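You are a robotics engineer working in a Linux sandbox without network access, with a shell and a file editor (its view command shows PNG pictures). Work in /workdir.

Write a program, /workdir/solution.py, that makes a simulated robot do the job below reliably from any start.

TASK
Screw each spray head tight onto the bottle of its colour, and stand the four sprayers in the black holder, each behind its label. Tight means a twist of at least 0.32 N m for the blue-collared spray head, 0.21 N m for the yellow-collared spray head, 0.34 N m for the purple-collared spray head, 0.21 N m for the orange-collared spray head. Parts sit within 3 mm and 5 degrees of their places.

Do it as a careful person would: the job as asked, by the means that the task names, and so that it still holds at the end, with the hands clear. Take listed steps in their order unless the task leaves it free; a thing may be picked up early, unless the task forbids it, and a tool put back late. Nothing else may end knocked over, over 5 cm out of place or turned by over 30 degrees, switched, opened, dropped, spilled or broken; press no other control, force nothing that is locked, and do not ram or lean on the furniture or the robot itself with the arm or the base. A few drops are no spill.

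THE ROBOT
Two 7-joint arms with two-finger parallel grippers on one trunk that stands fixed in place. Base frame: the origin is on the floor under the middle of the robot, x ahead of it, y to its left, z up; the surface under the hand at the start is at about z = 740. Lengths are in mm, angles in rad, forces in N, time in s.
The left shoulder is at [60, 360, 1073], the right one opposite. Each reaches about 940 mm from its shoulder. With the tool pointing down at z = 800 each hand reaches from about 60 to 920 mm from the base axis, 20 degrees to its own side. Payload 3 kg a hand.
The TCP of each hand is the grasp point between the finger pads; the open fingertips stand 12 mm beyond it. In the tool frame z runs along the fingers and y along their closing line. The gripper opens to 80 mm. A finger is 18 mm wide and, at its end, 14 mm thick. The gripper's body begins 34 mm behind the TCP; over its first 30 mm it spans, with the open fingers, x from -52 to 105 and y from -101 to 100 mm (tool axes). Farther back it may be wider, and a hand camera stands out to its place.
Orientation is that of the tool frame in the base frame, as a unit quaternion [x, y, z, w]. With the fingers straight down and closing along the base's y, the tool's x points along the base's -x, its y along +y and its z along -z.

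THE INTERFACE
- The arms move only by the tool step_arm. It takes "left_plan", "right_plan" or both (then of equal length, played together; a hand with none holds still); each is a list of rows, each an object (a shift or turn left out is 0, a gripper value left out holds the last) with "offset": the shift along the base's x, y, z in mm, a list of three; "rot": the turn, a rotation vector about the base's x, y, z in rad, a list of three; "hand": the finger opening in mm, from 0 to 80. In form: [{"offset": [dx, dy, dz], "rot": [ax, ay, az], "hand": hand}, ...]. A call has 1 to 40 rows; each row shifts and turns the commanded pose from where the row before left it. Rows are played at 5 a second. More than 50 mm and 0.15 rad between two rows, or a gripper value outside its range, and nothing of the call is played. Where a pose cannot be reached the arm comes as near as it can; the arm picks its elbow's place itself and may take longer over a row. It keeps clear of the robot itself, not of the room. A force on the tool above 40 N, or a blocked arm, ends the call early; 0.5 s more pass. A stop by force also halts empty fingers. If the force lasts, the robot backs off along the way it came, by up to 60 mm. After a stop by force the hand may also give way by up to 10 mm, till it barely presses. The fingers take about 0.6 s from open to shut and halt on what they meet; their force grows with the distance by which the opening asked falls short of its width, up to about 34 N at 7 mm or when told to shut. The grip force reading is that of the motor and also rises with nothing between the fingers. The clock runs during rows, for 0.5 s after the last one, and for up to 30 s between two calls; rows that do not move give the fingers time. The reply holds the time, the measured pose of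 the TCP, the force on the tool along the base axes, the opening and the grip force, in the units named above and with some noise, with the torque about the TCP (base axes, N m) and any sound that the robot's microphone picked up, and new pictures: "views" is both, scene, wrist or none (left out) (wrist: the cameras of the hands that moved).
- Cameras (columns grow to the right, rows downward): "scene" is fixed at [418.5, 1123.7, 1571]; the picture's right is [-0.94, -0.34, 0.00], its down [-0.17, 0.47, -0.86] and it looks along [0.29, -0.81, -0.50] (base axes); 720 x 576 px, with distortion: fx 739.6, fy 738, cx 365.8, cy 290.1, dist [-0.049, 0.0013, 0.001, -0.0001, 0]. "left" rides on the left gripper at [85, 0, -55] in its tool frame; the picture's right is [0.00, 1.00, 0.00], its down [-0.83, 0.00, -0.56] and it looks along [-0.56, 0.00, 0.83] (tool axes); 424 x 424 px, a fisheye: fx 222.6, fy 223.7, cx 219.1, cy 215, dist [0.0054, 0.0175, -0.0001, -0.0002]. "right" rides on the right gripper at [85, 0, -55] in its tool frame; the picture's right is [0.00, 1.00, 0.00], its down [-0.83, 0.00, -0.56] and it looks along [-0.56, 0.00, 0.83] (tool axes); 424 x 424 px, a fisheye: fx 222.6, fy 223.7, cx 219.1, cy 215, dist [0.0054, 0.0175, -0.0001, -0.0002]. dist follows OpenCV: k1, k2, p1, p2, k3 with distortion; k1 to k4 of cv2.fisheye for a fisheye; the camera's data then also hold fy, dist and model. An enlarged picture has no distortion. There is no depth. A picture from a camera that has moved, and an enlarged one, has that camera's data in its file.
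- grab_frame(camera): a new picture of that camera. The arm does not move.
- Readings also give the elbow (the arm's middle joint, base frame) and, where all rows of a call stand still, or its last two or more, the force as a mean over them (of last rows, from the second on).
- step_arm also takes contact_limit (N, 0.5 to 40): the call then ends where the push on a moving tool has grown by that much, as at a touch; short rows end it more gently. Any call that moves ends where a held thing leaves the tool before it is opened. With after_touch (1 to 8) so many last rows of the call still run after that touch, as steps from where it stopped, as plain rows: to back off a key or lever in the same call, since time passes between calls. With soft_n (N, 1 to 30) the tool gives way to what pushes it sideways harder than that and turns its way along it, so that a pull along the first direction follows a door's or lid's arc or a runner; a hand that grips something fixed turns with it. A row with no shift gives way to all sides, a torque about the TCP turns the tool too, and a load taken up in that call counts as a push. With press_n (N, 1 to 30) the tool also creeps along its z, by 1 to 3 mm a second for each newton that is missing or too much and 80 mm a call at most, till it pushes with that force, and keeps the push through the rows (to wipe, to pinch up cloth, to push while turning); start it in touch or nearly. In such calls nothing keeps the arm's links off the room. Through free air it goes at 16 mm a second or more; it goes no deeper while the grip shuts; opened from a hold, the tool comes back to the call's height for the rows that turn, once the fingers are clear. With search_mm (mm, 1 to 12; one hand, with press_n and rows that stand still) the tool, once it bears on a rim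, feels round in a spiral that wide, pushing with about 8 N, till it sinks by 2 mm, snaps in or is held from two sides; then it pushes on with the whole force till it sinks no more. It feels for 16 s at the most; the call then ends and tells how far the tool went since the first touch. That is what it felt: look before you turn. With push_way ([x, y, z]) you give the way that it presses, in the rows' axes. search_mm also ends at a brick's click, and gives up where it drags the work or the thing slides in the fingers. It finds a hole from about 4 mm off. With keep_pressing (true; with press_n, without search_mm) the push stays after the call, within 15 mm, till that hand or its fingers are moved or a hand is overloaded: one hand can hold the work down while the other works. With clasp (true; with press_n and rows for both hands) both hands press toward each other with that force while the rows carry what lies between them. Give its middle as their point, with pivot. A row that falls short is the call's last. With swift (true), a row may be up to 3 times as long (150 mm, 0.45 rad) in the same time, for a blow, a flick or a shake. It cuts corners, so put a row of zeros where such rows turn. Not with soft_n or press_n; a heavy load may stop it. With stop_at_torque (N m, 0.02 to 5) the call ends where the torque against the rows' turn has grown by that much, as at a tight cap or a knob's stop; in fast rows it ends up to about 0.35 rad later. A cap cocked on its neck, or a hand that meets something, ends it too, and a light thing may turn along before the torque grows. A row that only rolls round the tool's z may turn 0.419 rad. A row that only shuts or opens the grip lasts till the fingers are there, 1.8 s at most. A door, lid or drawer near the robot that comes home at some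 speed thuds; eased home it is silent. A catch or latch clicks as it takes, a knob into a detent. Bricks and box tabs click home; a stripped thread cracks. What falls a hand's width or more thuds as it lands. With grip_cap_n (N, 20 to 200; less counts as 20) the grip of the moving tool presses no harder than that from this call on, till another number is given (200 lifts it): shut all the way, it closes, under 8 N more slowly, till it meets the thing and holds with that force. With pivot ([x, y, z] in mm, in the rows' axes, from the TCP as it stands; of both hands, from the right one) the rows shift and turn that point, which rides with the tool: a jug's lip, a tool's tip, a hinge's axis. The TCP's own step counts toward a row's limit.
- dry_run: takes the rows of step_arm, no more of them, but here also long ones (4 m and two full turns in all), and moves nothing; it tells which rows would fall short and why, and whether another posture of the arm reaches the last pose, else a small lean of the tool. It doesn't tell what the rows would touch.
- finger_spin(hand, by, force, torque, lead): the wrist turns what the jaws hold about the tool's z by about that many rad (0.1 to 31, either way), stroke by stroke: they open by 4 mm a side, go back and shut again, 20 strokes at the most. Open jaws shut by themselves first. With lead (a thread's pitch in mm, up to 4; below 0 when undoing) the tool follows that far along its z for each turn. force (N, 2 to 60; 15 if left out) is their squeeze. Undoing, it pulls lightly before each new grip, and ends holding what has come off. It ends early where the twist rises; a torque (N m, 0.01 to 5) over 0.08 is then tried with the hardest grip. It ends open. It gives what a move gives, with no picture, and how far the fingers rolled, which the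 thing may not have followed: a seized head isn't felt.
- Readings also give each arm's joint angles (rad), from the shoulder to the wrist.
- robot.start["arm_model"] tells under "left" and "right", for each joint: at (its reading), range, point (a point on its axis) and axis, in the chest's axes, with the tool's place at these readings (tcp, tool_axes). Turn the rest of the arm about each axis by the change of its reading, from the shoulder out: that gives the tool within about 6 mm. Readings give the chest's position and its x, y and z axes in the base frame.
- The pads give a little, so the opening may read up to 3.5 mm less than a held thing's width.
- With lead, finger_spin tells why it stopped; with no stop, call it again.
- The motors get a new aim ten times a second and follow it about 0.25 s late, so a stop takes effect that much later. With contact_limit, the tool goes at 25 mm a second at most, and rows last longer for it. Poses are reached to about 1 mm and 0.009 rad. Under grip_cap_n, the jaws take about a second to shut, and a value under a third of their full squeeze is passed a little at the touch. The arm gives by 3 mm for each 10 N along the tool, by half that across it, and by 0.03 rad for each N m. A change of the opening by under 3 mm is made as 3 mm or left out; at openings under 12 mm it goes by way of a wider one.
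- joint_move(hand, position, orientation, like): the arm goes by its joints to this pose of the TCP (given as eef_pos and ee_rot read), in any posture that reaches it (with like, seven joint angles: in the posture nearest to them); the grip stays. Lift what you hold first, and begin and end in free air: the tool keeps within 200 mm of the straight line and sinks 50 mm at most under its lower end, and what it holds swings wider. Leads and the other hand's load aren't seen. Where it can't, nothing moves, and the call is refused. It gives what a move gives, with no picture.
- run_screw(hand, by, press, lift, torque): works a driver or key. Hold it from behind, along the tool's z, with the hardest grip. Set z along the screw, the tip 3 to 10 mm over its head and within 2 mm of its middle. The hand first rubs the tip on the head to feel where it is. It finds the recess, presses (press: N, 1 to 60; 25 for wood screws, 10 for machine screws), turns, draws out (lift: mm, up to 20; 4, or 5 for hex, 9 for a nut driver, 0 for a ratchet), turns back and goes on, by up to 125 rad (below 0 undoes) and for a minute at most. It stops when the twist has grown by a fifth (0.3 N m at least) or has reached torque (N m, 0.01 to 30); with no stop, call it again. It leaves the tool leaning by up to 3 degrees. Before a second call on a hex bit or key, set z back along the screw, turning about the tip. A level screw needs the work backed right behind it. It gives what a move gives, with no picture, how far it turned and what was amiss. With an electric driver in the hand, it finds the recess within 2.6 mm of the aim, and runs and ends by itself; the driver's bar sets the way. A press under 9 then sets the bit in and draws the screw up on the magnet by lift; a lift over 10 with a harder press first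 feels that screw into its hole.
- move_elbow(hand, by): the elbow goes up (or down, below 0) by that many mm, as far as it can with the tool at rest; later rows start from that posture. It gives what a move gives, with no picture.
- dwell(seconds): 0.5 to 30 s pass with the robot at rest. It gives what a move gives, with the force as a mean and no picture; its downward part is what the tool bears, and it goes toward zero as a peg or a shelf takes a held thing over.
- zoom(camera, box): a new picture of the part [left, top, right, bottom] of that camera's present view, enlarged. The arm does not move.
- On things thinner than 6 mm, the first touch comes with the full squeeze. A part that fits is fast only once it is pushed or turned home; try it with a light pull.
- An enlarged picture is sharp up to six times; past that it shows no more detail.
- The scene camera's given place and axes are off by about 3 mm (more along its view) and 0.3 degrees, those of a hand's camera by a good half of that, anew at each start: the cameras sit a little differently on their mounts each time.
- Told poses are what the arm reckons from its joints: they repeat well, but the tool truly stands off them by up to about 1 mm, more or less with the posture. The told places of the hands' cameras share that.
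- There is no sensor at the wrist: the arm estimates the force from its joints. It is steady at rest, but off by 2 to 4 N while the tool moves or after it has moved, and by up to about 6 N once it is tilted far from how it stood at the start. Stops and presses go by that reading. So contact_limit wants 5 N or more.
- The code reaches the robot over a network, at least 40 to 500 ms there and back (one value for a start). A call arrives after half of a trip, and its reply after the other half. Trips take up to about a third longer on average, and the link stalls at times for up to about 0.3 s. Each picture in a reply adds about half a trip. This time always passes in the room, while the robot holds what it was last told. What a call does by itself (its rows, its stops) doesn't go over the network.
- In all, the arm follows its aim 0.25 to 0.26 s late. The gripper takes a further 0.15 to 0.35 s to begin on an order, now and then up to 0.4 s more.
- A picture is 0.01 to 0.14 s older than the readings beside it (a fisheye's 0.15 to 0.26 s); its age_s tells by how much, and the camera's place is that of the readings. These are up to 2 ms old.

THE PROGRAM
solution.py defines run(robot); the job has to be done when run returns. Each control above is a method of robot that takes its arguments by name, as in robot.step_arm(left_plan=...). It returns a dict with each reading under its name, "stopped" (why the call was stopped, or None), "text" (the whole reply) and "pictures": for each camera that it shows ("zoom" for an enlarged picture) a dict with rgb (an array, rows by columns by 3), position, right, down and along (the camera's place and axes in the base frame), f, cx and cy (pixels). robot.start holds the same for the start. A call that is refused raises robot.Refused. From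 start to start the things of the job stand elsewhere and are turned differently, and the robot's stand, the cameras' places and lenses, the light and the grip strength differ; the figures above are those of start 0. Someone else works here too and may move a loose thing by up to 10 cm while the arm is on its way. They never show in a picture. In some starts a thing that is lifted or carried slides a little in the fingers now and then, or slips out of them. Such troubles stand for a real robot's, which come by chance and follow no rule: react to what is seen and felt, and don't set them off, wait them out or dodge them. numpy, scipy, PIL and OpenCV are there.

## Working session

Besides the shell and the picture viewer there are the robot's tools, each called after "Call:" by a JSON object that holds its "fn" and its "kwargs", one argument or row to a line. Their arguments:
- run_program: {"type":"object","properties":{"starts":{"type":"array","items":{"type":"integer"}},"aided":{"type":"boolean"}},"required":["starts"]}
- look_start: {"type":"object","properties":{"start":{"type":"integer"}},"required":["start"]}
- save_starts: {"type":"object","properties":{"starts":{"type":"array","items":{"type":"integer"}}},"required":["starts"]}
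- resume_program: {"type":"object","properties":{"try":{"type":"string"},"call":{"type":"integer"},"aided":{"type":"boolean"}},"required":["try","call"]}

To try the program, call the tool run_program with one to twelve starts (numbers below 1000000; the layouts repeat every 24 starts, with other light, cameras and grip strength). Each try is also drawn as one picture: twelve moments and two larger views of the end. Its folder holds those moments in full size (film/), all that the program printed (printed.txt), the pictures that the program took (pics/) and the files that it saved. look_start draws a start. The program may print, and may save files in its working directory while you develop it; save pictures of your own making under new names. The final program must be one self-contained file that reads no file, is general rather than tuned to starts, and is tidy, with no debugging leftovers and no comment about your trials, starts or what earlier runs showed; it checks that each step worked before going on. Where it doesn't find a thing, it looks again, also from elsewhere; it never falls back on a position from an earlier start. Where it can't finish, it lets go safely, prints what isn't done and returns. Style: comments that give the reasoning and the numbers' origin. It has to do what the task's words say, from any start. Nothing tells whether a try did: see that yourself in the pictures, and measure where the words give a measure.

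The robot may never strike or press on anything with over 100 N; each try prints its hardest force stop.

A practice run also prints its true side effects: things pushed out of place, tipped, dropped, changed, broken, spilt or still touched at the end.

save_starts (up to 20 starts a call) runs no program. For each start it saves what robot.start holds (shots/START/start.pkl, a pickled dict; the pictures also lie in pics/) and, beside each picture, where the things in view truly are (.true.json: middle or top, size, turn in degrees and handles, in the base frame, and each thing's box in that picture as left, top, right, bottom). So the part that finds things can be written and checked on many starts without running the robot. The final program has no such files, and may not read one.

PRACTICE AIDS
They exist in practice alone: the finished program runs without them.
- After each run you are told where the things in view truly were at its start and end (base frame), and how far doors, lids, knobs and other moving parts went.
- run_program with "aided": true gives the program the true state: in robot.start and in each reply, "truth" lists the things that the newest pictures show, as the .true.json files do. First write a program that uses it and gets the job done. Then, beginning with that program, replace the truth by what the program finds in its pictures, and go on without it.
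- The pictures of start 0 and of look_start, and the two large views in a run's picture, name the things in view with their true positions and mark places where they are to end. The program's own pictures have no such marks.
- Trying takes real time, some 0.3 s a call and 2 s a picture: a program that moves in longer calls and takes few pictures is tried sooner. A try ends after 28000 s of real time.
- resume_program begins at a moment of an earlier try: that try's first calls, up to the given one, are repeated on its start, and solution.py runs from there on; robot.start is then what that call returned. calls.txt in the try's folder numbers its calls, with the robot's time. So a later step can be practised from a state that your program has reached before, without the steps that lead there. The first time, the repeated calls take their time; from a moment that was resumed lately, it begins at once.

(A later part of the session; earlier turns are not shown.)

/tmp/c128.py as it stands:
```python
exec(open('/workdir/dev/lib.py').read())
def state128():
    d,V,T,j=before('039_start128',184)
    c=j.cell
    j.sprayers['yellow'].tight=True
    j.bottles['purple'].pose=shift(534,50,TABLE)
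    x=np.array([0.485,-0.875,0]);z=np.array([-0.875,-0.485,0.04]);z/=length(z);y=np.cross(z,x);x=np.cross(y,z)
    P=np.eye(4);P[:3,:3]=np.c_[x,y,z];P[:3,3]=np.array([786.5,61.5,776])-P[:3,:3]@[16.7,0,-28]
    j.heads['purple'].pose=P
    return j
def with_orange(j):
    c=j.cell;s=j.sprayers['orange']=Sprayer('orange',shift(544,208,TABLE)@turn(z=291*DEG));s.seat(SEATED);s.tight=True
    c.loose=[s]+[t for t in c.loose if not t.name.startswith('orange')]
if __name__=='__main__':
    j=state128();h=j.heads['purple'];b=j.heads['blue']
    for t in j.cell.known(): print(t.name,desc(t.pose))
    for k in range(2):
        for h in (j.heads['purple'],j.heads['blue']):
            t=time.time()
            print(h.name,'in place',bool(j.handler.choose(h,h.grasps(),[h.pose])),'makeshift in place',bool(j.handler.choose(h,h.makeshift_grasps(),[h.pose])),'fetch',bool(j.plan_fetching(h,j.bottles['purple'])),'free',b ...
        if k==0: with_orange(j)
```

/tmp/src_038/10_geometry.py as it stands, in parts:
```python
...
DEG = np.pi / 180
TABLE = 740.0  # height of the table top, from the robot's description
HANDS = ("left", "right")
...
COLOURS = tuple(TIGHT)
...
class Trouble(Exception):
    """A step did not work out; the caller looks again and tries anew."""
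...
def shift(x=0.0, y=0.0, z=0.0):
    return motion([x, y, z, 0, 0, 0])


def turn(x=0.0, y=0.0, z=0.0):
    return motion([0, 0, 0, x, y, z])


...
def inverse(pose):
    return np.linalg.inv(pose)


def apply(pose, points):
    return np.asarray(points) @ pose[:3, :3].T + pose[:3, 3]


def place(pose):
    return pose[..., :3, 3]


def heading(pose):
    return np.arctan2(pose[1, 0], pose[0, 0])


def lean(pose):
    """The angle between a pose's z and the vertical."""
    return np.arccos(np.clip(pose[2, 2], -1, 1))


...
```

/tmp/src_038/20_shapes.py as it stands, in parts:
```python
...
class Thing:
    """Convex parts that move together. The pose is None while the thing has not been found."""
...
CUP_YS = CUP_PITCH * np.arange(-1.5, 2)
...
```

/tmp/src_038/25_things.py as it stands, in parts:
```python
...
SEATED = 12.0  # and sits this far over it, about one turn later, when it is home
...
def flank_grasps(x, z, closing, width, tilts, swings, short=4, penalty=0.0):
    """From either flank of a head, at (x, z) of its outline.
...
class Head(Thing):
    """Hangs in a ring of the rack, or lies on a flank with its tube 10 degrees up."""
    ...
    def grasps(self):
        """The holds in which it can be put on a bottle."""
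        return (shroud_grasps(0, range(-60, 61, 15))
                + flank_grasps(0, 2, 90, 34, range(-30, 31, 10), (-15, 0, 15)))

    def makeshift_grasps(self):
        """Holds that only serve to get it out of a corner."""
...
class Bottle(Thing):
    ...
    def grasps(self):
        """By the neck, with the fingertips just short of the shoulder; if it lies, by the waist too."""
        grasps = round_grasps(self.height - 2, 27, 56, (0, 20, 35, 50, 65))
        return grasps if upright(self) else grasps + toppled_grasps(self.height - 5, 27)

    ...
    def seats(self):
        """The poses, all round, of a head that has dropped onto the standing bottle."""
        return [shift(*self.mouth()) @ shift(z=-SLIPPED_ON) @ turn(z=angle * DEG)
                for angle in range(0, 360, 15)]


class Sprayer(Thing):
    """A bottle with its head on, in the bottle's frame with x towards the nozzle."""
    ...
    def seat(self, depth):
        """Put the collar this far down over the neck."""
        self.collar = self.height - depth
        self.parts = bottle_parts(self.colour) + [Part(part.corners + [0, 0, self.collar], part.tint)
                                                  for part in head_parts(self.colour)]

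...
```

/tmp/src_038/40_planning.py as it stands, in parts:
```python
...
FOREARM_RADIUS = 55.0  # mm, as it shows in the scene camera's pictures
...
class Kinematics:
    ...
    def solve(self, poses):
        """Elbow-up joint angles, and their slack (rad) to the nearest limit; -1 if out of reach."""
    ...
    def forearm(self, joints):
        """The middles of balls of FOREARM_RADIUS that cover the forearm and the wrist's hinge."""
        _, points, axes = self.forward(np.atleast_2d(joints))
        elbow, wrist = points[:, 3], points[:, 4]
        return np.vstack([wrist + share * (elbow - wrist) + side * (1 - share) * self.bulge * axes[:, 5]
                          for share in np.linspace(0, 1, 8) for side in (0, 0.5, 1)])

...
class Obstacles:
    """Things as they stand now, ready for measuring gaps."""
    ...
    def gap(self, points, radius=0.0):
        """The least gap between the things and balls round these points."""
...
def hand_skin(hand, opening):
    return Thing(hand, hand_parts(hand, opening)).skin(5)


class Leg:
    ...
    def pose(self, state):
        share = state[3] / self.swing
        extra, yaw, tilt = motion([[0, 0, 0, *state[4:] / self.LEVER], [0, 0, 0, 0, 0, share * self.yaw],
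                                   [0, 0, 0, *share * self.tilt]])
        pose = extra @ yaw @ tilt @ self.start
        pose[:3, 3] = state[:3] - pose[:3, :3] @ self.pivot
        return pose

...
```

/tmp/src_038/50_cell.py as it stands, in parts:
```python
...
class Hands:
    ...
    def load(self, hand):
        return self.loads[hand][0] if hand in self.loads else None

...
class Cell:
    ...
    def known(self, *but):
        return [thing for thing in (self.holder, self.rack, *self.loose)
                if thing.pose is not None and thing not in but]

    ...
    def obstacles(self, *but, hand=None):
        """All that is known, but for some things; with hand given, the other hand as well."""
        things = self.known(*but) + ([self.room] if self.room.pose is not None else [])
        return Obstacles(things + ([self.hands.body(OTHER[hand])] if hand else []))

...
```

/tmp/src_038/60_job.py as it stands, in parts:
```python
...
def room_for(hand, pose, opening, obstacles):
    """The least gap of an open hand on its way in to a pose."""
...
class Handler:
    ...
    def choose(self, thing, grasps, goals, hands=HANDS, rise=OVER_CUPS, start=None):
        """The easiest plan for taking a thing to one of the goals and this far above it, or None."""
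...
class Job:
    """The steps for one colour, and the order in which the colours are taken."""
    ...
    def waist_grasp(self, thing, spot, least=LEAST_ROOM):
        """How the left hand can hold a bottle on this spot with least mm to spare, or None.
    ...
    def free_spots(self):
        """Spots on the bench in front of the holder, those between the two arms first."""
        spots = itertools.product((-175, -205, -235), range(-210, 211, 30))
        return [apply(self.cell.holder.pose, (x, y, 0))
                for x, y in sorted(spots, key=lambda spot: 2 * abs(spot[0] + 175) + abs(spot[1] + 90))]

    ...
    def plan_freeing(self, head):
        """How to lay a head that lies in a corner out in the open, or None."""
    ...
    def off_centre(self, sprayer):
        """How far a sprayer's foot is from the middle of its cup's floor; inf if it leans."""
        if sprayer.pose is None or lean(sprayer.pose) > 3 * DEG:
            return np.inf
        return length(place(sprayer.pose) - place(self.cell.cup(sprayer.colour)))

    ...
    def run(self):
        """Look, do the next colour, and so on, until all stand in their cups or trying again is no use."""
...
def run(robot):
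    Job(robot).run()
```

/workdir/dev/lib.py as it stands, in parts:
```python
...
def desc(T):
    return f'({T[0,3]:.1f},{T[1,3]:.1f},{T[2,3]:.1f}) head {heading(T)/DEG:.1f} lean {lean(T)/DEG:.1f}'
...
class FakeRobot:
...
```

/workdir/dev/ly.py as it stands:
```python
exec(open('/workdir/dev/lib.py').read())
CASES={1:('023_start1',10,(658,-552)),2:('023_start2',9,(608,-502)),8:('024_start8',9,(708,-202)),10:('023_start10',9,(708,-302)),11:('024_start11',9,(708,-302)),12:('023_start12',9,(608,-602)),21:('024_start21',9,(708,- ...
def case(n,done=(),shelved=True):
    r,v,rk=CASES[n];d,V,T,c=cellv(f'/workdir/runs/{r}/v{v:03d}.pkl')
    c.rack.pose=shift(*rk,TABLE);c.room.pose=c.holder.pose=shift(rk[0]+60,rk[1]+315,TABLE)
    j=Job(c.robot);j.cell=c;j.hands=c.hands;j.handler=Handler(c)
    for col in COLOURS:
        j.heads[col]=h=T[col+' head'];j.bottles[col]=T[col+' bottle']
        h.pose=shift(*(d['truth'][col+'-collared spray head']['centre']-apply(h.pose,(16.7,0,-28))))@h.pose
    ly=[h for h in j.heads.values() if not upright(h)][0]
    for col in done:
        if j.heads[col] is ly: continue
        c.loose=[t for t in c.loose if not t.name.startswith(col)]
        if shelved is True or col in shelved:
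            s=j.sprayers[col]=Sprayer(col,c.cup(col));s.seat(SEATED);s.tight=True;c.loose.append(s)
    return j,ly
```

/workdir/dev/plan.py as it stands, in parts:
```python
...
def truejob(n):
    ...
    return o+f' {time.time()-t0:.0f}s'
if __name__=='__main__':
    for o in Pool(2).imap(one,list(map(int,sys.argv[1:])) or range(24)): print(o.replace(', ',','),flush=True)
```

View /tmp/m.png

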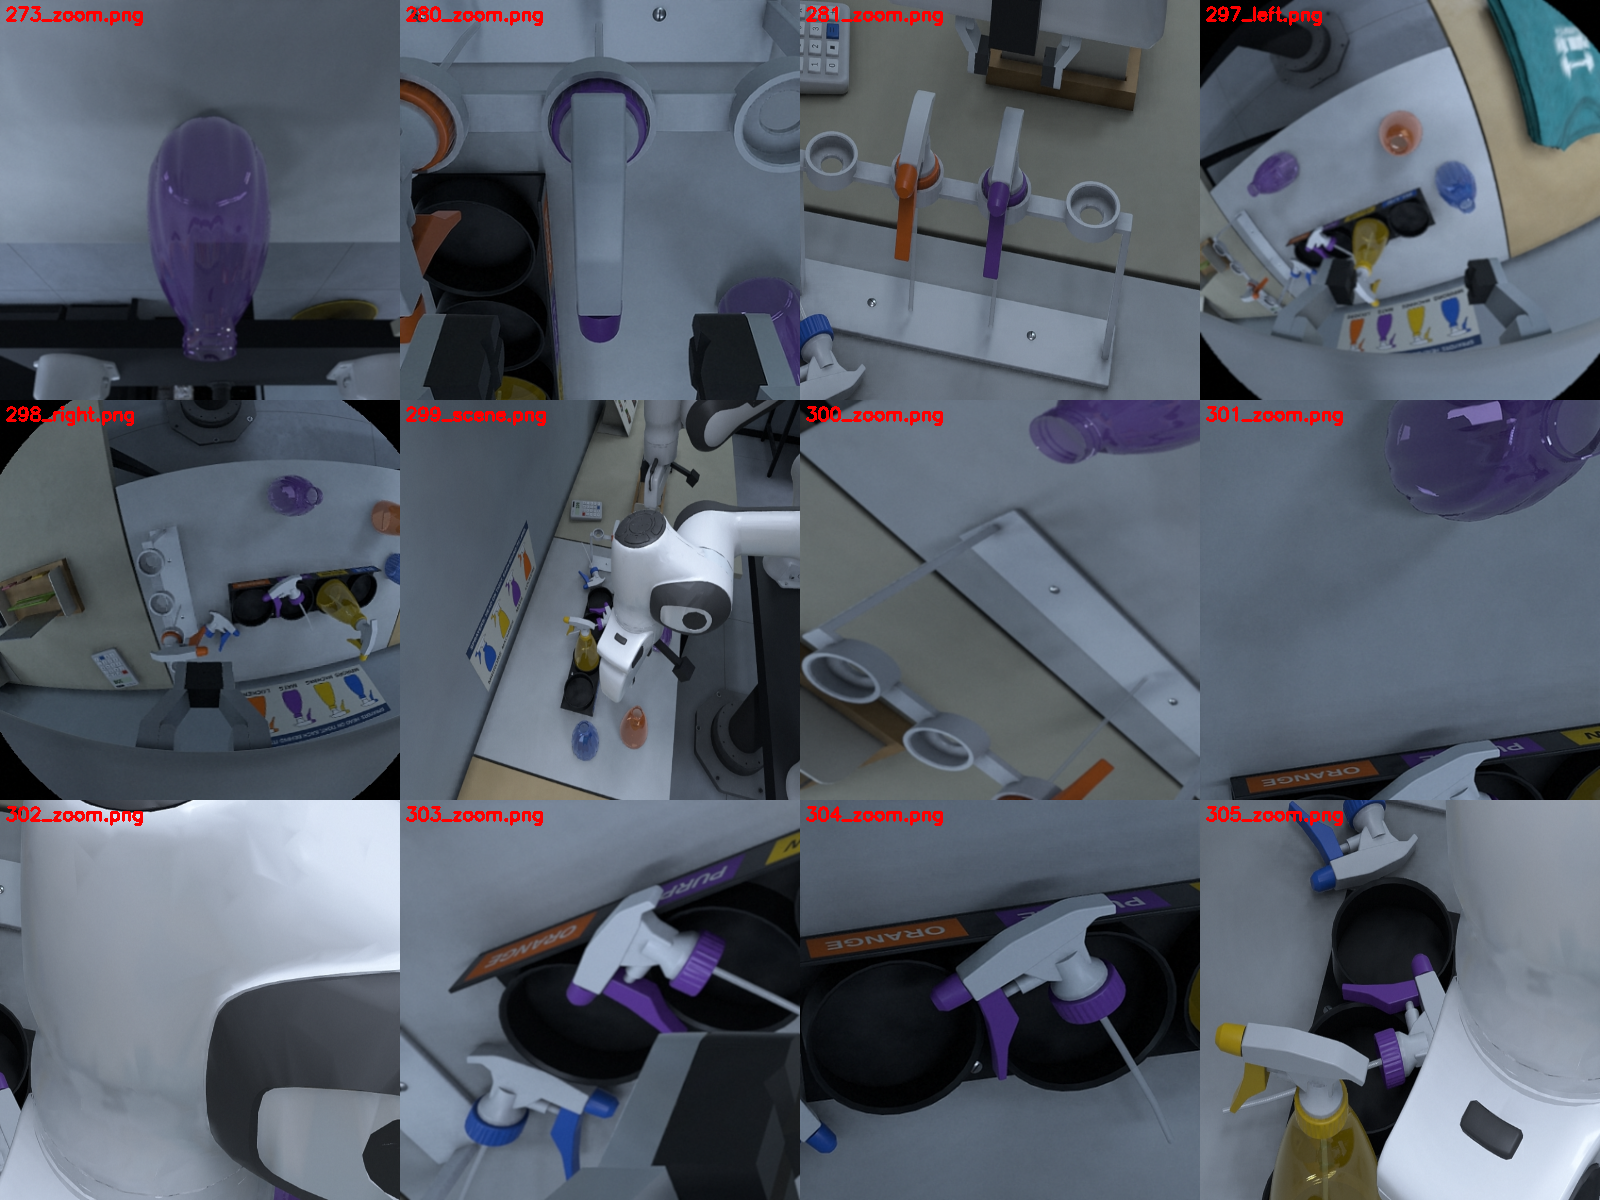

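```bash
cd /workdir && cat > /tmp/c128c.py <<'EOF'
__name__='x'
exec(open('/tmp/c128.py').read())
j=state128();self=j;head=j.heads['purple']
for k in range(2):
    t=time.time()
    rest = min(Head.rests[1:], key=lambda pose: abs(pose[2, 1] - head.pose[2, 1]))
    others, skin = Obstacles(self.cell.known(head)), head.skin()
    goals = [shift(*spot[:2]) @ turn(z=angle * DEG) @ rest for spot in self.free_spots() for angle in range(0, 360, 45)]
    print(len(goals))
    goals=[goal for goal in goals if others.gap(apply(goal, skin)) > 25 and others.gap(place(goal)[None] + (0, 0, 90), 105) > 5]
    print(len(goals),time.time()-t)
    goals=[goal for goal in goals if self.handler.choose(head, head.grasps(), [goal], start=goal)]
    print(len(goals),time.time()-t,[desc(g) for g in goals])
    G=[g for g in head.makeshift_grasps() if self.handler.choose(head,[g],[head.pose])]
    print(len(G),[(g.width,place(g.pose).round().tolist(),round(180-lean(head.pose@g.pose)/DEG)) for g in G])
    print(self.handler.choose(head,G,goals))
    if k==0: with_orange(j)
EOF
python3 /tmp/c128c.py; nproc; grep -h -A8 "head slipped" runs/03[0-4]_*/trace.txt | grep "find True" | cut -c1-90
```

```text
360
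0 0.19112229347229004
0 0.19114351272583008 []
27 [(60, [17.0, 7.0, 31.0], 25), (60, [17.0, 7.0, 31.0], 25), (60, [16.0, 8.0, 31.0], 18), (60, [16.0, 8.0, 31.0], 18), (60, [15.0, 8.0, 31.0], 11), (60, [15.0, 8.0, 31.0], 11), (60, [14.0, 8.0, 30.0], 2), (60, [14.0, 8.0, 30.0], 2), (60, [14.0, 8.0, 31.0], 8), (60, [14.0, 8.0, 31.0], 8), (60, [13.0, 8.0, 31.0], 11), (60, [13.0, 8.0, 31.0], 11), (60, [12.0, 8.0, 31.0], 18), (60, [12.0, 8.0, 31.0], 18), (58, [-10.0, 7.0, 30.0], 25), (58, [-10.0, 7.0, 30.0], 25), (58, [-11.0, 8.0, 30.0], 18), (58, [-11.0, 8.0, 30.0], 18), (58, [-12.0, 8.0, 30.0], 11), (58, [-12.0, 8.0, 30.0], 11), (58, [-13.0, 8.0, 29.0], 2), (58, [-13.0, 8.0, 29.0], 2), (58, [-13.0, 8.0, 30.0], 8), (58, [-13.0, 8.0, 30.0], 8), (58, [-14.0, 8.0, 30.0], 11), (58, [-14.0, 8.0, 30.0], 11), (58, [-15.0, 8.0, 30.0], 18)]
None
360
0 0.19611191749572754
0 0.19613146781921387 []
27 [(60, [17.0, 7.0, 31.0], 25), (60, [17.0, 7.0, 31.0], 25), (60, [16.0, 8.0, 31.0], 18), (60, [16.0, 8.0, 31.0], 18), (60, [15.0, 8.0, 31.0], 11), (60, [15.0, 8.0, 31.0], 11), (60, [14.0, 8.0, 30.0], 2), (60, [14.0, 8.0, 30.0], 2), (60, [14.0, 8.0, 31.0], 8), (60, [14.0, 8.0, 31.0], 8), (60, [13.0, 8.0, 31.0], 11), (60, [13.0, 8.0, 31.0], 11), (60, [12.0, 8.0, 31.0], 18), (60, [12.0, 8.0, 31.0], 18), (58, [-10.0, 7.0, 30.0], 25), (58, [-10.0, 7.0, 30.0], 25), (58, [-11.0, 8.0, 30.0], 18), (58, [-11.0, 8.0, 30.0], 18), (58, [-12.0, 8.0, 30.0], 11), (58, [-12.0, 8.0, 30.0], 11), (58, [-13.0, 8.0, 29.0], 2), (58, [-13.0, 8.0, 29.0], 2), (58, [-13.0, 8.0, 30.0], 8), (58, [-13.0, 8.0, 30.0], 8), (58, [-14.0, 8.0, 30.0], 11), (58, [-14.0, 8.0, 30.0], 11), (58, [-15.0, 8.0, 30.0], 18)]
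None
2
   v13 c79 find True yellow head (619.3,-247.7,140.3) a69 l48.0 q0.98 eh[-0.7,-0.7,-0.1] y
   v14 c85 find True purple head (672.0,-252.9,135.1) a83 l27.7 q0.95 eh[0.0,0.8,0.8] y-99
   v32 c241 find True orange head (742.0,-303.7,135.8) a52 l27.8 q0.96 eh[-1.2,-0.2,1.6] y
   v45 c371 find True blue head (810.5,-303.0,133.9) a88 l25.8 q0.00 eh[-2.4,2.4,-0.4] y-9
   v13 c85 find True yellow head (520.6,-226.6,62.5) a38 l87.4 q0.98 eh[0.3,-0.6,1.5] y-14
   v75 c618 find True purple head (669.8,-302.5,137.5) a72 l26.9 q0.96 eh[-1.7,1.1,3.0] y-
   v14 c83 find True yellow head (582.5,-75.4,141.2) a-0 l0.4 q0.96 eh[-2.1,1.5,0.0] y180 
   v21 c172 find True orange head (741.7,-302.0,134.2) a90 l27.7 q0.97 eh[-2.0,2.2,-0.2] y
   v23 c202 find True orange head (761.7,26.3,41.2) a12 l120.3 q0.98 eh[-0.4,2.3,-3.8] y-1
   v14 c89 find True yellow head (595.2,-79.5,139.0) a3 l22.4 q0.97 eh[-0.9,0.6,-0.2] y-17
   v21 c171 find True orange head (741.2,-303.2,135.0) a89 l27.1 q0.97 eh[-1.6,0.9,0.5] y-
   v23 c195 find True orange head (745.0,-259.6,154.2) a91 l58.6 q0.98 eh[-0.1,1.2,0.4] y-
   v41 c362 find True blue head (796.8,-217.0,19.5) a-66 l100.5 q0.97 eh[-1.6,1.6,0.6] y11
   v31 c263 find True orange head (587.0,-78.4,141.9) a-1 l0.4 q0.96 eh[0.5,0.3,0.8] y179 
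   v30 c230 find True blue head (590.4,-80.0,138.3) a-1 l0.5 q0.97 eh[-1.0,-0.6,0.3] y179 
   v28 c230 find True purple head (673.4,-204.1,134.5) a110 l27.9 q0.96 eh[-0.3,0.1,-0.0] 
   v29 c233 find True orange head (458.9,-7.8,19.4) a59 l101.0 q0.98 eh[0.2,-1.1,-0.7] y-1
   v13 c77 find True yellow head (619.4,-247.2,140.5) a67 l48.9 q0.98 eh[-0.3,0.5,0.7] y-1
   v14 c80 find True purple head (671.7,-253.2,135.3) a81 l27.1 q0.94 eh[-0.3,0.6,0.2] y-1
   v51 c433 find True blue head (920.8,-154.1,19.4) a-70 l101.3 q0.96 eh[-1.6,1.7,-0.5] y1
   v27 c225 find True orange head (587.2,-80.3,142.4) a-1 l0.5 q0.97 eh[-1.3,-0.4,1.2] y17
   v47 c407 find True purple bottle (582.3,-0.2,-0.1) a-97 l0.0 q0.98 eb[-1.7,-1.2,0.6] y-
   v34 c283 find True yellow sprayer (765.1,60.5,4.0) a178 l0.0 q0.93 eb[-3.9,-1.5,0.3] y4
   v35 c286 find True purple head (670.7,-302.2,136.3) a95 l27.2 q0.96 eh[-1.5,2.0,1.9] y-
   v36 c289 find True orange head (685.8,-239.3,19.5) a66 l100.7 q0.97 eh[-1.3,0.9,-0.5] y
   v42 c340 find True blue head (529.7,134.2,138.8) a-1 l0.3 q0.97 eh[-0.8,-0.2,0.8] y179 
   v28 c218 find True orange head (768.5,-7.6,59.3) a-101 l159.6 q0.97 eh[2.5,-0.4,-3.7] y
   v55 c487 find True purple head (529.4,134.2,139.1) a-0 l0.5 q0.97 eh[-1.2,0.1,1.0] y180
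   v14 c83 find True yellow head (582.3,-76.2,141.1) a0 l0.4 q0.96 eh[-1.2,1.8,-0.0] y-180
   v33 c272 find True orange head (741.6,-302.0,134.1) a91 l27.1 q0.96 eh[-1.5,2.1,-0.4] y
   v66 c584 find True purple bottle (570.5,4.0,-0.1) a96 l0.0 q0.42 eb[-1.5,1.0,0.7] y-99 
   v69 c615 find True purple head (534.6,-53.8,19.4) a7 l99.2 q0.97 eh[-0.8,0.6,-2.0] y-17
   v31 c241 find True blue head (590.5,-81.1,138.3) a-2 l0.5 q0.97 eh[-0.9,-0.8,0.3] y178 
   v64 c581 find True purple head (672.6,-305.0,134.7) a107 l27.9 q0.98 eh[-0.6,-0.9,0.3] 
   v15 c107 find True yellow head (357.5,170.2,125.7) a-135 l68.6 q0.41
   v26 c218 find True purple head (572.9,-505.3,136.0) a90 l27.5 q0.97
   v28 c234 find True yellow head (817.5,99.2,147.0) a-163 l35.7 q0.08
   v29 c243 find True blue head (882.8,-316.7,1.0) a-86 l130.0 q0.00
   v52 c459 find True blue bottle (430.5,-227.6,-0.1) a-22 l0.0 q0.39
   v54 c464 find True orange head (537.3,-157.3,19.4) a-31 l101.1 q0.97
   v13 c90 find True yellow head (688.8,-339.6,25.2) a158 l101.9 q0.00
   v14 c93 find True purple head (672.3,-303.0,137.1) a98 l28.2 q0.95
   v15 c96 find True orange head (740.6,-303.6,136.7) a90 l27.0 q0.97
   v50 c421 find True purple head (578.7,15.4,19.4) a-95 l101.0 q0.96
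   v13 c79 find True yellow head (653.6,-76.9,19.4) a-131 l100.8 q0.98
   v49 c414 find True purple head (597.6,-79.0,136.0) a1 l23.0 q0.97
   v45 c379 find True blue head (640.7,-224.4,19.4) a86 l100.7 q0.97
   v33 c294 find True orange head (584.0,-255.9,19.2) a36 l100.1 q0.98
   v56 c510 find True purple head (670.5,-303.2,135.2) a87 l27.3 q0.97
   v14 c94 find True yellow head (674.5,-199.4,19.6) a157 l101.1 q0.96
   v41 c333 find True purple head (671.8,-304.5,135.1) a90 l28.0 q0.96
   v42 c336 find True orange head (699.3,-253.4,18.2) a-126 l95.0 q0.97
   v13 c84 find True yellow bottle (601.1,-17.6,-0.1) a-135 l0.0 q0.99
   v14 c87 find True yellow head (655.7,-254.8,18.2) a-61 l95.2 q0.96
   v15 c90 find True purple head (673.1,-305.7,134.5) a88 l28.1 q0.98
   v48 c463 find True purple bottle (568.9,105.8,-0.1) a-101 l0.0 q0.94
   v49 c466 find True purple head (611.0,-79.0,19.6) a50 l101.5 q0.97
   v52 c513 find True yellow sprayer (713.7,13.3,80.3) a123 l106.7 q0.97
```

```bash
cd /workdir && cat > dev/mc.py <<'EOF'
# offline: run Job.run's planning with abstract actions, with a head dropped at a random place
_argv=__import__('sys').argv;_name=__name__;__name__='x'
exec(open('/workdir/dev/plan.py').read())
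__name__=_name
import os,io,contextlib
def snapshot(j): return dict(holder=j.cell.holder.pose,rack=j.cell.rack.pose,things=[(t.name,t.pose,getattr(t,'tight',0)) for t in j.cell.loose])
def restore(n,s):
    j=Job(FakeRobot(n));c=j.cell;c.room.pose=c.holder.pose=s['holder'];c.rack.pose=s['rack'];c.labels=['orange','purple','yellow','blue'];c.loose=[]
    for name,p,tight in s['things']:
        col,k=name.split()
        if k=='sprayer': t=j.sprayers[col]=Sprayer(col,p);t.seat(SEATED);t.tight=tight
        else: t=(j.heads if k=='head' else j.bottles)[col];t.pose=p
        c.loose.append(t)
    return j
def abstract(j,log,on_feed=None):
    c=j.cell;no=lambda *a,**k:None;loc=lambda p:str(place(inverse(c.holder.pose)@p)[:2].round().astype(int).tolist()).replace(' ','')
    j.survey=j.back_off=j.look_out=j.measure_at_holder=c.stand_by=j.handler.lift_out=no
    class Taken(Exception): pass
    def transfer(t,hand,g,goal): log.append(f'{t.name[0]}{t.name.split()[1][0].upper()}{hand[0]}{loc(goal)}');t.pose=goal
    def take(hand,t,g):
        if isinstance(t,Sprayer): raise Taken
        if on_feed: on_feed(t.colour)
        t.pose=j.bottles[t.colour].seats()[0];log.append(f'{t.name[0]}-on')
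    def screw(s):
        w=j.waist_grasp(s,place(s.pose))
        if not w: raise Trouble('no waist')
        s.seat(SEATED);s.tight=True;s.pose=shift(*place(s.pose))@turn(z=np.arctan2(w.pose[1,2],w.pose[0,2])+25*DEG)
    shelve,ps,last=j.shelve,j.plan_shelving,[None]
    def plan_shelving(s): last[0]=ps(s);return last[0]
    def shelve2(s):
        try: shelve(s)
        except Taken: s.pose=last[0].goal;log.append(f'{s.name[0]}-cup')
    j.handler.transfer,j.handler.take,j.screw,j.shelve,j.plan_shelving=transfer,take,screw,shelve2,plan_shelving
def play(j,log,limit=4):
    class Stop(BaseException): pass
    bad=[]
    def pr(x):
        bad.append(x);log.append('!'+x[15:50])
        if len(bad)>=limit or len(bad)>1 and 'none of' in bad[-1] and log[-2]==log[-1] : raise Stop
    globals()['print']=pr
    try: j.run()
    except Stop: pass
    finally: del globals()['print']
    return all(c in j.sprayers and j.off_centre(j.sprayers[c])<1 for c in COLOURS)
def nominal(n):
    j=truejob(n);log=[];S=[];abstract(j,log,lambda col:S.append((n,col,snapshot(j))));t=time.time();ok=play(j,log)
    return f'{n} {ok} {time.time()-t:.0f}s '+' '.join(log),S
def landing(j,col,R):
    c=j.cell;h=j.heads[col];others=Obstacles(c.known(h));a,b=place(h.pose)[:2],place(j.bottles[col].pose)[:2];skin=h.skin()
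    while True:
        xy=a+R.random()*(b-a)+R.normal(size=2)*95
        l=apply(inverse(c.holder.pose),(*xy,TABLE))
        if not(-300<l[0]<150 and -365<l[1]<300): continue
        P=shift(*xy)@turn(z=R.random()*6.283)
        if abs(l[0])<45 and abs(l[1])<190:
            P=P@shift(z=TABLE+37.5)@turn(x=R.choice([-1,1])*90*DEG)
            if min(np.hypot(l[0],l[1]-y) for y in CUP_YS)<25 and Obstacles(c.known(h,c.holder)).gap(apply(P,skin))>0: return P
        else:
            P=P@Head.rests[R.integers(1,3)]
            if others.gap(apply(P,skin))>0: return P
def trial(k):
    R=np.random.default_rng(k);S=pickle.load(open('/tmp/mc_states.pkl','rb'));n,col,s=S[R.integers(len(S))]
    j=restore(n,s);h=j.heads[col];h.pose=landing(j,col,R);return j,n,col
def case_(k):
    j,n,col=trial(k);h=j.heads[col];log=[];abstract(j,log);t=time.time()
    head=f'{k} L{n} {col} done{len(j.sprayers)} {place(inverse(j.cell.holder.pose)@h.pose).round().astype(int).tolist()} a{heading(h.pose)/DEG:.0f}'
    done=[c for c in j.sprayers];mk=j.in_order
    j.in_order=lambda u,f:mk([c for c in u if c in done and j.off_centre(j.sprayers[c])<1] or u,f)
    ok=play(j,log,6)
    return f"{'ok  ' if ok else 'FAIL'} {head} {time.time()-t:.0f}s "+' '.join(log)
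if __name__=='__main__':
    if _argv[1]=='nominal':
        S=[]
        for o,s in Pool(2).imap(nominal,range(24)): print(o,flush=True);S+=s
        if not os.path.exists('/tmp/mc_states.pkl'): pickle.dump(S,open('/tmp/mc_states.pkl','wb'))
    else:
        for o in Pool(2).imap_unordered(case_,eval(_argv[1])): print(o,flush=True)
EOF
export OMP_NUM_THREADS=1 OPENBLAS_NUM_THREADS=1; time timeout 560 python3 dev/mc.py nominal
```

```text
0 True 14s yBl[-175,-90] y-on y-cup oBl[-175,-90] o-on o-cup bBl[-175,-90] b-on b-cup pBl[-175,-90] p-on p-cup
1 True 23s bBr[-235,-150] bHr[-235,0] b-on b-cup yBr[-175,-90] y-on y-cup oBr[-175,-90] o-on o-cup pBl[-175,-90] p-on p-cup
2 True 32s yBl[-205,30] y-on y-cup bBl[-175,60] b-on b-cup oBl[-235,120] o-on pHr[-175,-120] o-cup pBl[-235,120] p-on p-cup
3 True 11s yBr[-175,-90] y-on y-cup oBl[-175,-90] o-on o-cup bBl[-175,-90] b-on b-cup pBl[-175,-90] p-on p-cup
4 True 13s yBr[-175,-90] y-on y-cup oBl[-175,-90] o-on o-cup pBl[-175,-90] p-on p-cup bBl[-175,-90] b-on b-cup
5 True 12s yBl[-175,-90] y-on y-cup oBl[-175,-90] o-on o-cup pBl[-175,-90] p-on p-cup bBl[-175,-90] b-on b-cup
6 True 12s yBr[-175,-90] y-on y-cup bBl[-175,-90] b-on b-cup oBr[-175,-90] o-on o-cup pBl[-175,-90] p-on p-cup
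7 True 12s yBr[-175,-90] y-on y-cup oBl[-175,-90] o-on o-cup pBl[-175,-90] p-on p-cup bBl[-175,-90] b-on b-cup
8 True 45s yBl[-235,-60] y-on y-cup pBl[-235,-90] p-on p-cup oBl[-175,60] o-on bHr[-205,-150] o-cup bBl[-235,120] b-on b-cup
9 True 13s yBl[-175,-90] y-on y-cup oBl[-175,-90] o-on o-cup bBl[-175,-90] b-on b-cup pBl[-175,-90] p-on p-cup
10 True 19s yBl[-175,0] yHl[-235,-150] y-on y-cup oBl[-175,-90] o-on o-cup bBl[-175,-90] b-on b-cup pBl[-175,-90] p-on p-cup
11 True 28s yBl[-235,0] yHl[-235,-150] y-on y-cup oBl[-175,-90] o-on o-cup bBl[-175,-90] b-on b-cup pBl[-175,-90] p-on p-cup
12 True 30s yBl[-235,30] y-on y-cup bBl[-175,60] bHr[-175,-90] b-on b-cup oBr[-175,-90] o-on o-cup pBl[-175,-90] p-on p-cup
13 True 13s yBl[-175,-90] y-on y-cup oBl[-175,-90] o-on o-cup bBl[-175,-90] b-on b-cup pBl[-175,-90] p-on p-cup
14 True 13s yBl[-175,-90] y-on y-cup oBl[-175,-90] o-on o-cup bBl[-175,-90] b-on b-cup pBl[-175,-90] p-on p-cup
15 True 13s yBl[-175,-90] y-on y-cup oBl[-175,-90] o-on o-cup pBl[-175,-90] p-on p-cup bBl[-175,-90] b-on b-cup
16 True 13s yBr[-175,-90] y-on y-cup oBl[-175,-90] o-on o-cup bBl[-175,-90] b-on b-cup pBl[-175,-90] p-on p-cup
17 True 10s y-on y-cup oBl[-175,-90] o-on o-cup pBl[-175,-90] p-on p-cup bBl[-175,-90] b-on b-cup
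18 True 13s yBl[-175,-90] y-on y-cup oBl[-175,-90] o-on o-cup bBl[-175,-90] b-on b-cup pBl[-175,-90] p-on p-cup
19 True 13s yBr[-175,-90] y-on y-cup oBr[-175,-90] o-on o-cup pBl[-175,-90] p-on p-cup bBl[-175,-90] b-on b-cup
20 True 13s yBl[-175,-90] y-on y-cup bBl[-175,-90] b-on b-cup oBl[-175,-90] o-on o-cup pBl[-175,-90] p-on p-cup
21 True 22s yBl[-235,30] yHr[-175,-120] y-on y-cup oBl[-175,-90] o-on o-cup bBl[-175,-90] b-on b-cup pBl[-175,-90] p-on p-cup
22 True 12s yBl[-175,-90] y-on y-cup oBl[-175,-90] o-on o-cup pBl[-175,-90] p-on p-cup bBl[-175,-90] b-on b-cup
23 True 13s yBl[-175,-90] y-on y-cup oBl[-175,-90] o-on o-cup bBl[-175,-90] b-on b-cup pBl[-175,-90] p-on p-cup
real	3m31.810s
user	6m49.913s
sys	0m0.240s
```

```bash
cd /workdir && python3 - <<'EOF'
s=open('dev/mc.py').read()
a=s.index("    done=[c for c in j.sprayers];mk");b=s.index("    ok=play(j,log,6)")
s=s[:a]+"""    done=list(j.sprayers);pn,mk=j.plan_next,j.make
    j.plan_next=lambda *a:(done[-1],[]) if done else pn(*a)
    j.make=lambda c:done.pop() if done else mk(c)
"""+s[b:]
open('dev/mc.py','w').write(s)
EOF
export OMP_NUM_THREADS=1 OPENBLAS_NUM_THREADS=1; python3 dev/mc.py "range(100)" > /tmp/mc0.txt 2>&1; grep -c ^ok /tmp/mc0.txt; grep -v ^ok /tmp/mc0.txt | cut -c1-260
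```

```text
Still running in the background as job /tmp/bash_jobs.1000/a8b15a18441f (pid 10345).
```

```bash
sleep 570; wc -l /tmp/mc0.txt; grep -c ^ok /tmp/mc0.txt; grep -v ^ok /tmp/mc0.txt | cut -c1-220
```

```text
100 /tmp/mc0.txt
91
FAIL 13 L21 blue done2 [-51, -274, 19] a158 151s pBl[-175,120] p-on p-cup !none of the remaining things is fou !none of the remaining things is fou
FAIL 10 L18 blue done2 [95, -203, 18] a153 307s pBl[-175,120] p-on p-cup !none of the remaining things is fou !none of the remaining things is fou
FAIL 21 L7 yellow done0 [-247, -249, 18] a40 83s yHl[-205,60] !the yellow head cannot be got hold  yHl[-205,60] !the yellow head cannot be got hold  yHl[-205,60] !the yellow head cannot be got hold  yHl[-205,60] !the yel
FAIL 39 L23 orange done1 [-89, -276, 19] a-151 144s bBl[-235,120] b-on b-cup pBl[-235,120] p-on p-cup !none of the remaining things is fou !none of the remaining things is fou
FAIL 68 L11 blue done2 [4, -256, 18] a-44 173s pBl[-175,120] p-on p-cup !none of the remaining things is fou !none of the remaining things is fou
FAIL 77 L1 yellow done1 [-7, -136, 38] a130 54s oBl[-235,120] o-on !no hand can take the orange sprayer !no hand can take the orange sprayer !no hand can take the orange sprayer !no hand can take the orange sprayer !no h
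FAIL 86 L22 blue done3 [143, -219, 18] a107 286s !none of the remaining things is fou !none of the remaining things is fou
FAIL 93 L22 blue done3 [123, -149, 18] a16 265s !none of the remaining things is fou !none of the remaining things is fou
FAIL 99 L22 blue done3 [-107, -259, 18] a-149 122s !none of the remaining things is fou !none of the remaining things is fou
```

```bash
cd /workdir && cat > /tmp/m1.py <<'EOF'
__name__='x'
exec(open('/workdir/dev/mc.py').read())
def f(k):
    j,n,col=trial(k);h=j.heads[col];o=f'{k} L{n} {desc(inverse(j.cell.holder.pose)@h.pose)} zdir {h.pose[:2,2].round(2)}'
    o+=f' now {bool(j.handler.choose(h,h.grasps(),[h.pose]))} {bool(j.handler.choose(h,h.makeshift_grasps(),[h.pose]))}'
    for t in j.cell.loose:
        if t is not h: t.pose=None
    p=j.handler.choose(h,h.makeshift_grasps(),[h.pose])
    return o+f' alone {bool(j.handler.choose(h,h.grasps(),[h.pose]))} {p and (p.hand,p.grasp.width)} free {bool(j.plan_freeing(h))}'
for k in (13,10,21,39,68,77,86,93,99): print(f(k),flush=True)
EOF
OMP_NUM_THREADS=1 python3 /tmp/m1.py; grep ^ok /tmp/mc0.txt | grep "S[lr]\|!" | cut -c1-200
```

```text
13 L21 (-50.7,-273.5,18.5) head 157.8 lean 100.0 zdir [0.37 0.91] now False False alone False None free False
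10 L18 (95.2,-202.7,18.5) head 153.2 lean 100.0 zdir [0.44 0.88] now False False alone False ('right', 60) free True
21 L7 (-247.3,-249.3,18.5) head 40.5 lean 100.0 zdir [ 0.64 -0.75] now True True alone True ('left', 3.5) free True
39 L23 (-88.5,-276.1,18.5) head -151.5 lean 100.0 zdir [-0.47  0.87] now False False alone False None free False
68 L11 (4.1,-256.3,18.5) head -43.9 lean 100.0 zdir [0.68 0.71] now False False alone False None free False
77 L1 (-7.1,-135.7,37.5) head 129.5 lean 90.0 zdir [0.77 0.64] now False True alone False ('right', 3.5) free True
86 L22 (143.1,-219.5,18.5) head 107.0 lean 100.0 zdir [-0.94 -0.29] now False False alone False None free False
93 L22 (122.7,-149.3,18.5) head 16.3 lean 100.0 zdir [-0.28  0.95] now False False alone False None free False
99 L22 (-106.8,-258.9,18.5) head -149.3 lean 100.0 zdir [-0.5   0.85] now False False alone False None free False
ok   38 L5 blue done3 [62, -245, 18] a-24 78s oSl[120,280] bHr[-175,90] b-on b-cup o-cup
ok   41 L15 blue done3 [98, -95, 18] a21 31s ySl[120,280] bHl[-175,60] b-on b-cup y-cup
ok   72 L22 blue done3 [73, -219, 18] a176 56s oSl[120,280] bHr[-175,90] b-on b-cup o-cup
ok   76 L13 blue done2 [-27, -258, 18] a82 72s pBl[-175,120] p-on p-cup oSl[120,280] bHr[-175,90] b-on b-cup o-cup
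ok   90 L15 purple done2 [-82, -352, 18] a149 65s bBl[-175,60] b-on b-cup oSl[120,280] pHr[-175,90] p-on p-cup o-cup
```

```bash
cd /workdir && cat > /tmp/m2.py <<'EOF'
__name__='x'
exec(open('/workdir/dev/mc.py').read())
__name__='__main__'
F=dict(
 nozzle=flank_grasps(56,50,0,14.5,range(-60,61,15),(-30,-15,0,15,30),short=6),
 tail=flank_grasps(-25,49,0,12,range(-60,61,15),(-20,0,20),short=6),
 collar=flank_grasps(0,2,90,34,(-70,-60,-50,-40,40,50,60,70),(-15,0,15)),
 top=flank_grasps(14,30,0,60,(-60,-48,-36,36,48,60),(-10,0,10),short=8)+flank_grasps(-13,29,0,58,(-60,-48,-36,36,48,60),(-10,0,10),short=8),
 trig=flank_grasps(54.5,-2.5,64,5.5,(-66,-60,-54,-48,48,54,60,66),(-8,0,8)),
 tube=sum((flank_grasps(x,z,c,3.5,range(-60,61,15),(-35,35)) for x,z,c in ((0.4,-30,89),(0.7,-55,89),(2,-80,85),(4,-105,85))),[]),
)
def f(k):
    j,n,col=trial(k);h=j.heads[col];o=f'{k} L{n} {desc(inverse(j.cell.holder.pose)@h.pose)} zdir {h.pose[:2,2].round(2)}'
    for t in j.cell.loose:
        if t is not h: t.pose=None
    if j.handler.choose(h,h.grasps(),[h.pose]) or j.handler.choose(h,h.makeshift_grasps(),[h.pose]): return None
    return o+' '+' '.join(n for n,g in F.items() if j.handler.choose(h,g,[h.pose]))
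for o in Pool(2).imap(f,range(500)):
    if o: print(o,flush=True)
EOF
time OMP_NUM_THREADS=1 timeout 570 python3 /tmp/m2.py
```

```text
13 L21 (-50.7,-273.5,18.5) head 157.8 lean 100.0 zdir [0.37 0.91] 
39 L23 (-88.5,-276.1,18.5) head -151.5 lean 100.0 zdir [-0.47  0.87] 
68 L11 (4.1,-256.3,18.5) head -43.9 lean 100.0 zdir [0.68 0.71] 
86 L22 (143.1,-219.5,18.5) head 107.0 lean 100.0 zdir [-0.94 -0.29] 
93 L22 (122.7,-149.3,18.5) head 16.3 lean 100.0 zdir [-0.28  0.95] 
99 L22 (-106.8,-258.9,18.5) head -149.3 lean 100.0 zdir [-0.5   0.85] 
110 L14 (53.9,-239.0,18.5) head -101.0 lean 100.0 zdir [ 0.97 -0.19] 
123 L0 (89.3,-284.2,18.5) head 63.3 lean 100.0 zdir [ 0.88 -0.44] 
139 L10 (-107.3,-273.8,18.5) head -18.1 lean 100.0 zdir [0.31 0.94] 
190 L7 (-26.2,-269.0,18.5) head -33.4 lean 100.0 zdir [0.54 0.82] 
192 L19 (-143.4,-273.9,18.5) head -140.3 lean 100.0 zdir [-0.63  0.76] 
237 L18 (-55.0,-270.9,18.5) head 156.5 lean 100.0 zdir [0.39 0.9 ] 
261 L11 (134.0,-212.6,18.5) head -45.3 lean 100.0 zdir [0.7  0.69] 
262 L17 (114.2,-240.8,18.5) head 3.9 lean 100.0 zdir [ 0.07 -0.98] 
265 L17 (128.8,-145.9,18.5) head -78.1 lean 100.0 zdir [-0.96 -0.2 ] 
266 L9 (61.1,-158.3,18.5) head 29.3 lean 100.0 zdir [ 0.48 -0.86] 
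273 L3 (113.0,-300.0,18.5) head 145.2 lean 100.0 zdir [0.56 0.81] 
286 L7 (113.5,-327.9,18.5) head -5.9 lean 100.0 zdir [0.1  0.98] 
288 L5 (-42.3,-260.5,18.5) head -129.5 lean 100.0 zdir [-0.76  0.63] 
289 L15 (4.2,-364.4,18.5) head -38.2 lean 100.0 zdir [-0.61 -0.77] 
290 L6 (26.1,-364.6,18.5) head -159.3 lean 100.0 zdir [ 0.35 -0.92] 
295 L4 (-44.7,-257.0,18.5) head 74.2 lean 100.0 zdir [-0.95  0.27] 
298 L11 (132.5,-52.6,18.5) head -90.4 lean 100.0 zdir [-0.98  0.01] 
337 L7 (107.8,-312.3,18.5) head -107.7 lean 100.0 zdir [ 0.94 -0.3 ] 
338 L12 (-147.8,-281.6,18.5) head 177.9 lean 100.0 zdir [0.04 0.98] 
345 L7 (-155.6,-262.4,18.5) head -131.1 lean 100.0 zdir [-0.74  0.65] top
360 L21 (-197.6,-358.4,18.5) head -38.5 lean 100.0 zdir [-0.61 -0.77] 
402 L17 (118.1,-251.5,18.5) head 85.0 lean 100.0 zdir [-0.98  0.09] 
433 L6 (-30.4,-351.5,18.5) head 152.0 lean 100.0 zdir [-0.46 -0.87] 
440 L3 (-71.4,-263.7,18.5) head -159.1 lean 100.0 zdir [-0.35  0.92] 
444 L16 (-91.6,-257.9,18.5) head -28.5 lean 100.0 zdir [0.47 0.87] 
447 L11 (112.7,-230.1,18.5) head -88.4 lean 100.0 zdir [0.98 0.03] 
457 L6 (-160.0,-264.6,18.5) head -4.6 lean 100.0 zdir [0.08 0.98] tube
471 L6 (-43.0,-259.6,18.5) head -12.9 lean 100.0 zdir [0.22 0.96] 
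473 L7 (113.3,56.7,18.5) head 39.2 lean 100.0 zdir [-0.62  0.76] 
481 L13 (-112.2,-265.3,18.5) head -139.9 lean 100.0 zdir [-0.63  0.75] 
487 L13 (-112.0,-267.7,18.5) head 149.1 lean 100.0 zdir [0.51 0.85] 
real	2m21.431s
user	4m39.524s
sys	0m0.592s
```

```bash
cd /workdir && cat > /tmp/m3.py <<'EOF'
src=open('/tmp/m2.py').read();exec(src[:src.index('def f(k)')])
F['nozzle2']=flank_grasps(60,50,0,14,range(-60,61,15),(-30,-15,0,15,30),short=6)
h=Head('blue');itself=Obstacles([Thing('x',h.parts,np.eye(4))]);F['std']=h.grasps();F['mk']=h.makeshift_grasps()
for n,G in F.items(): 
    F[n]=[g for g in G if room_for('right',g.pose,g.opening,itself)>0.5];print(n,len(G),len(F[n]))
for k in (13,39,99,139,192,440,481,93,298,473):
    j,n,col=trial(k);h=j.heads[col];o=f'{k} L{n} {desc(inverse(j.cell.holder.pose)@h.pose)}'
    for t in j.cell.loose:
        if t is not h: t.pose=None
    ob=j.cell.obstacles(h)
    for n,G in F.items():
        for hand in HANDS:
            R=[(room_for(hand,h.pose@g.pose,g.opening,ob),ob.gap(apply(h.pose@g.pose,hand_skin(hand,g.opening))),g) for g in G if (h.pose@g.pose)[2,2]<.2]
            good=[g for r,_,g in R if r>2.5];at=[g for _,r,g in R if r>2.5]
            if at:
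                o+=f' | {n} {hand[0]} at{len(at)} room{len(good)}'
                if good:
                    J,s=j.hands.arms[hand].solve([h.pose@g.pose for g in good]);o+=f' reach{(s>.12).sum()} arm{sum(ob.gap(j.hands.arms[hand].forearm(q),FOREARM_RADIUS)>2.5 for q in J[s>.12])}'
    print(o,flush=True)
EOF
time OMP_NUM_THREADS=1 timeout 570 python3 /tmp/m3.py
```

```text
nozzle 180 14
tail 108 60
collar 96 13
top 144 80
trig 96 32
tube 288 188
nozzle2 180 118
std 102 78
mk 900 718
13 L21 (-50.7,-273.5,18.5) head 157.8 lean 100.0 | mk r at1 room0
39 L23 (-88.5,-276.1,18.5) head -151.5 lean 100.0 | mk l at1 room0
99 L22 (-106.8,-258.9,18.5) head -149.3 lean 100.0 | mk l at1 room0 | mk r at1 room0
139 L10 (-107.3,-273.8,18.5) head -18.1 lean 100.0 | tube l at2 room0 | tube r at2 room0 | std l at1 room0 | std r at1 room0 | mk l at3 room0 | mk r at2 room0
192 L19 (-143.4,-273.9,18.5) head -140.3 lean 100.0 | top l at2 room2 reach0 arm0 | top r at2 room2 reach2 arm2 | mk l at1 room1 reach0 arm0
440 L3 (-71.4,-263.7,18.5) head -159.1 lean 100.0 | std l at2 room2 reach0 arm0 | std r at2 room2 reach1 arm1 | mk l at5 room2 reach0 arm0 | mk r at5 room2 reach0 arm0
481 L13 (-112.2,-265.3,18.5) head -139.9 lean 100.0
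93 L22 (122.7,-149.3,18.5) head 16.3 lean 100.0 | tube l at3 room0 | tube r at3 room0 | std l at2 room2 reach0 arm0 | std r at2 room2 reach0 arm0 | mk l at18 room18 reach0 arm0 | mk r at18 room18 reach0 arm0
298 L11 (132.5,-52.6,18.5) head -90.4 lean 100.0 | top l at2 room2 reach0 arm0 | top r at2 room2 reach0 arm0 | std l at5 room5 reach0 arm0 | std r at5 room5 reach0 arm0 | mk l at72 room71 reach0 arm0 | mk r at74 room72 reach0 arm0
473 L7 (113.3,56.7,18.5) head 39.2 lean 100.0 | tube l at2 room2 reach0 arm0 | tube r at2 room2 reach0 arm0 | std l at9 room7 reach0 arm0 | std r at9 room7 reach0 arm0 | mk l at54 room52 reach0 arm0 | mk r at58 room56 reach0 arm0
real	0m19.777s
user	0m19.646s
sys	0m0.111s
```

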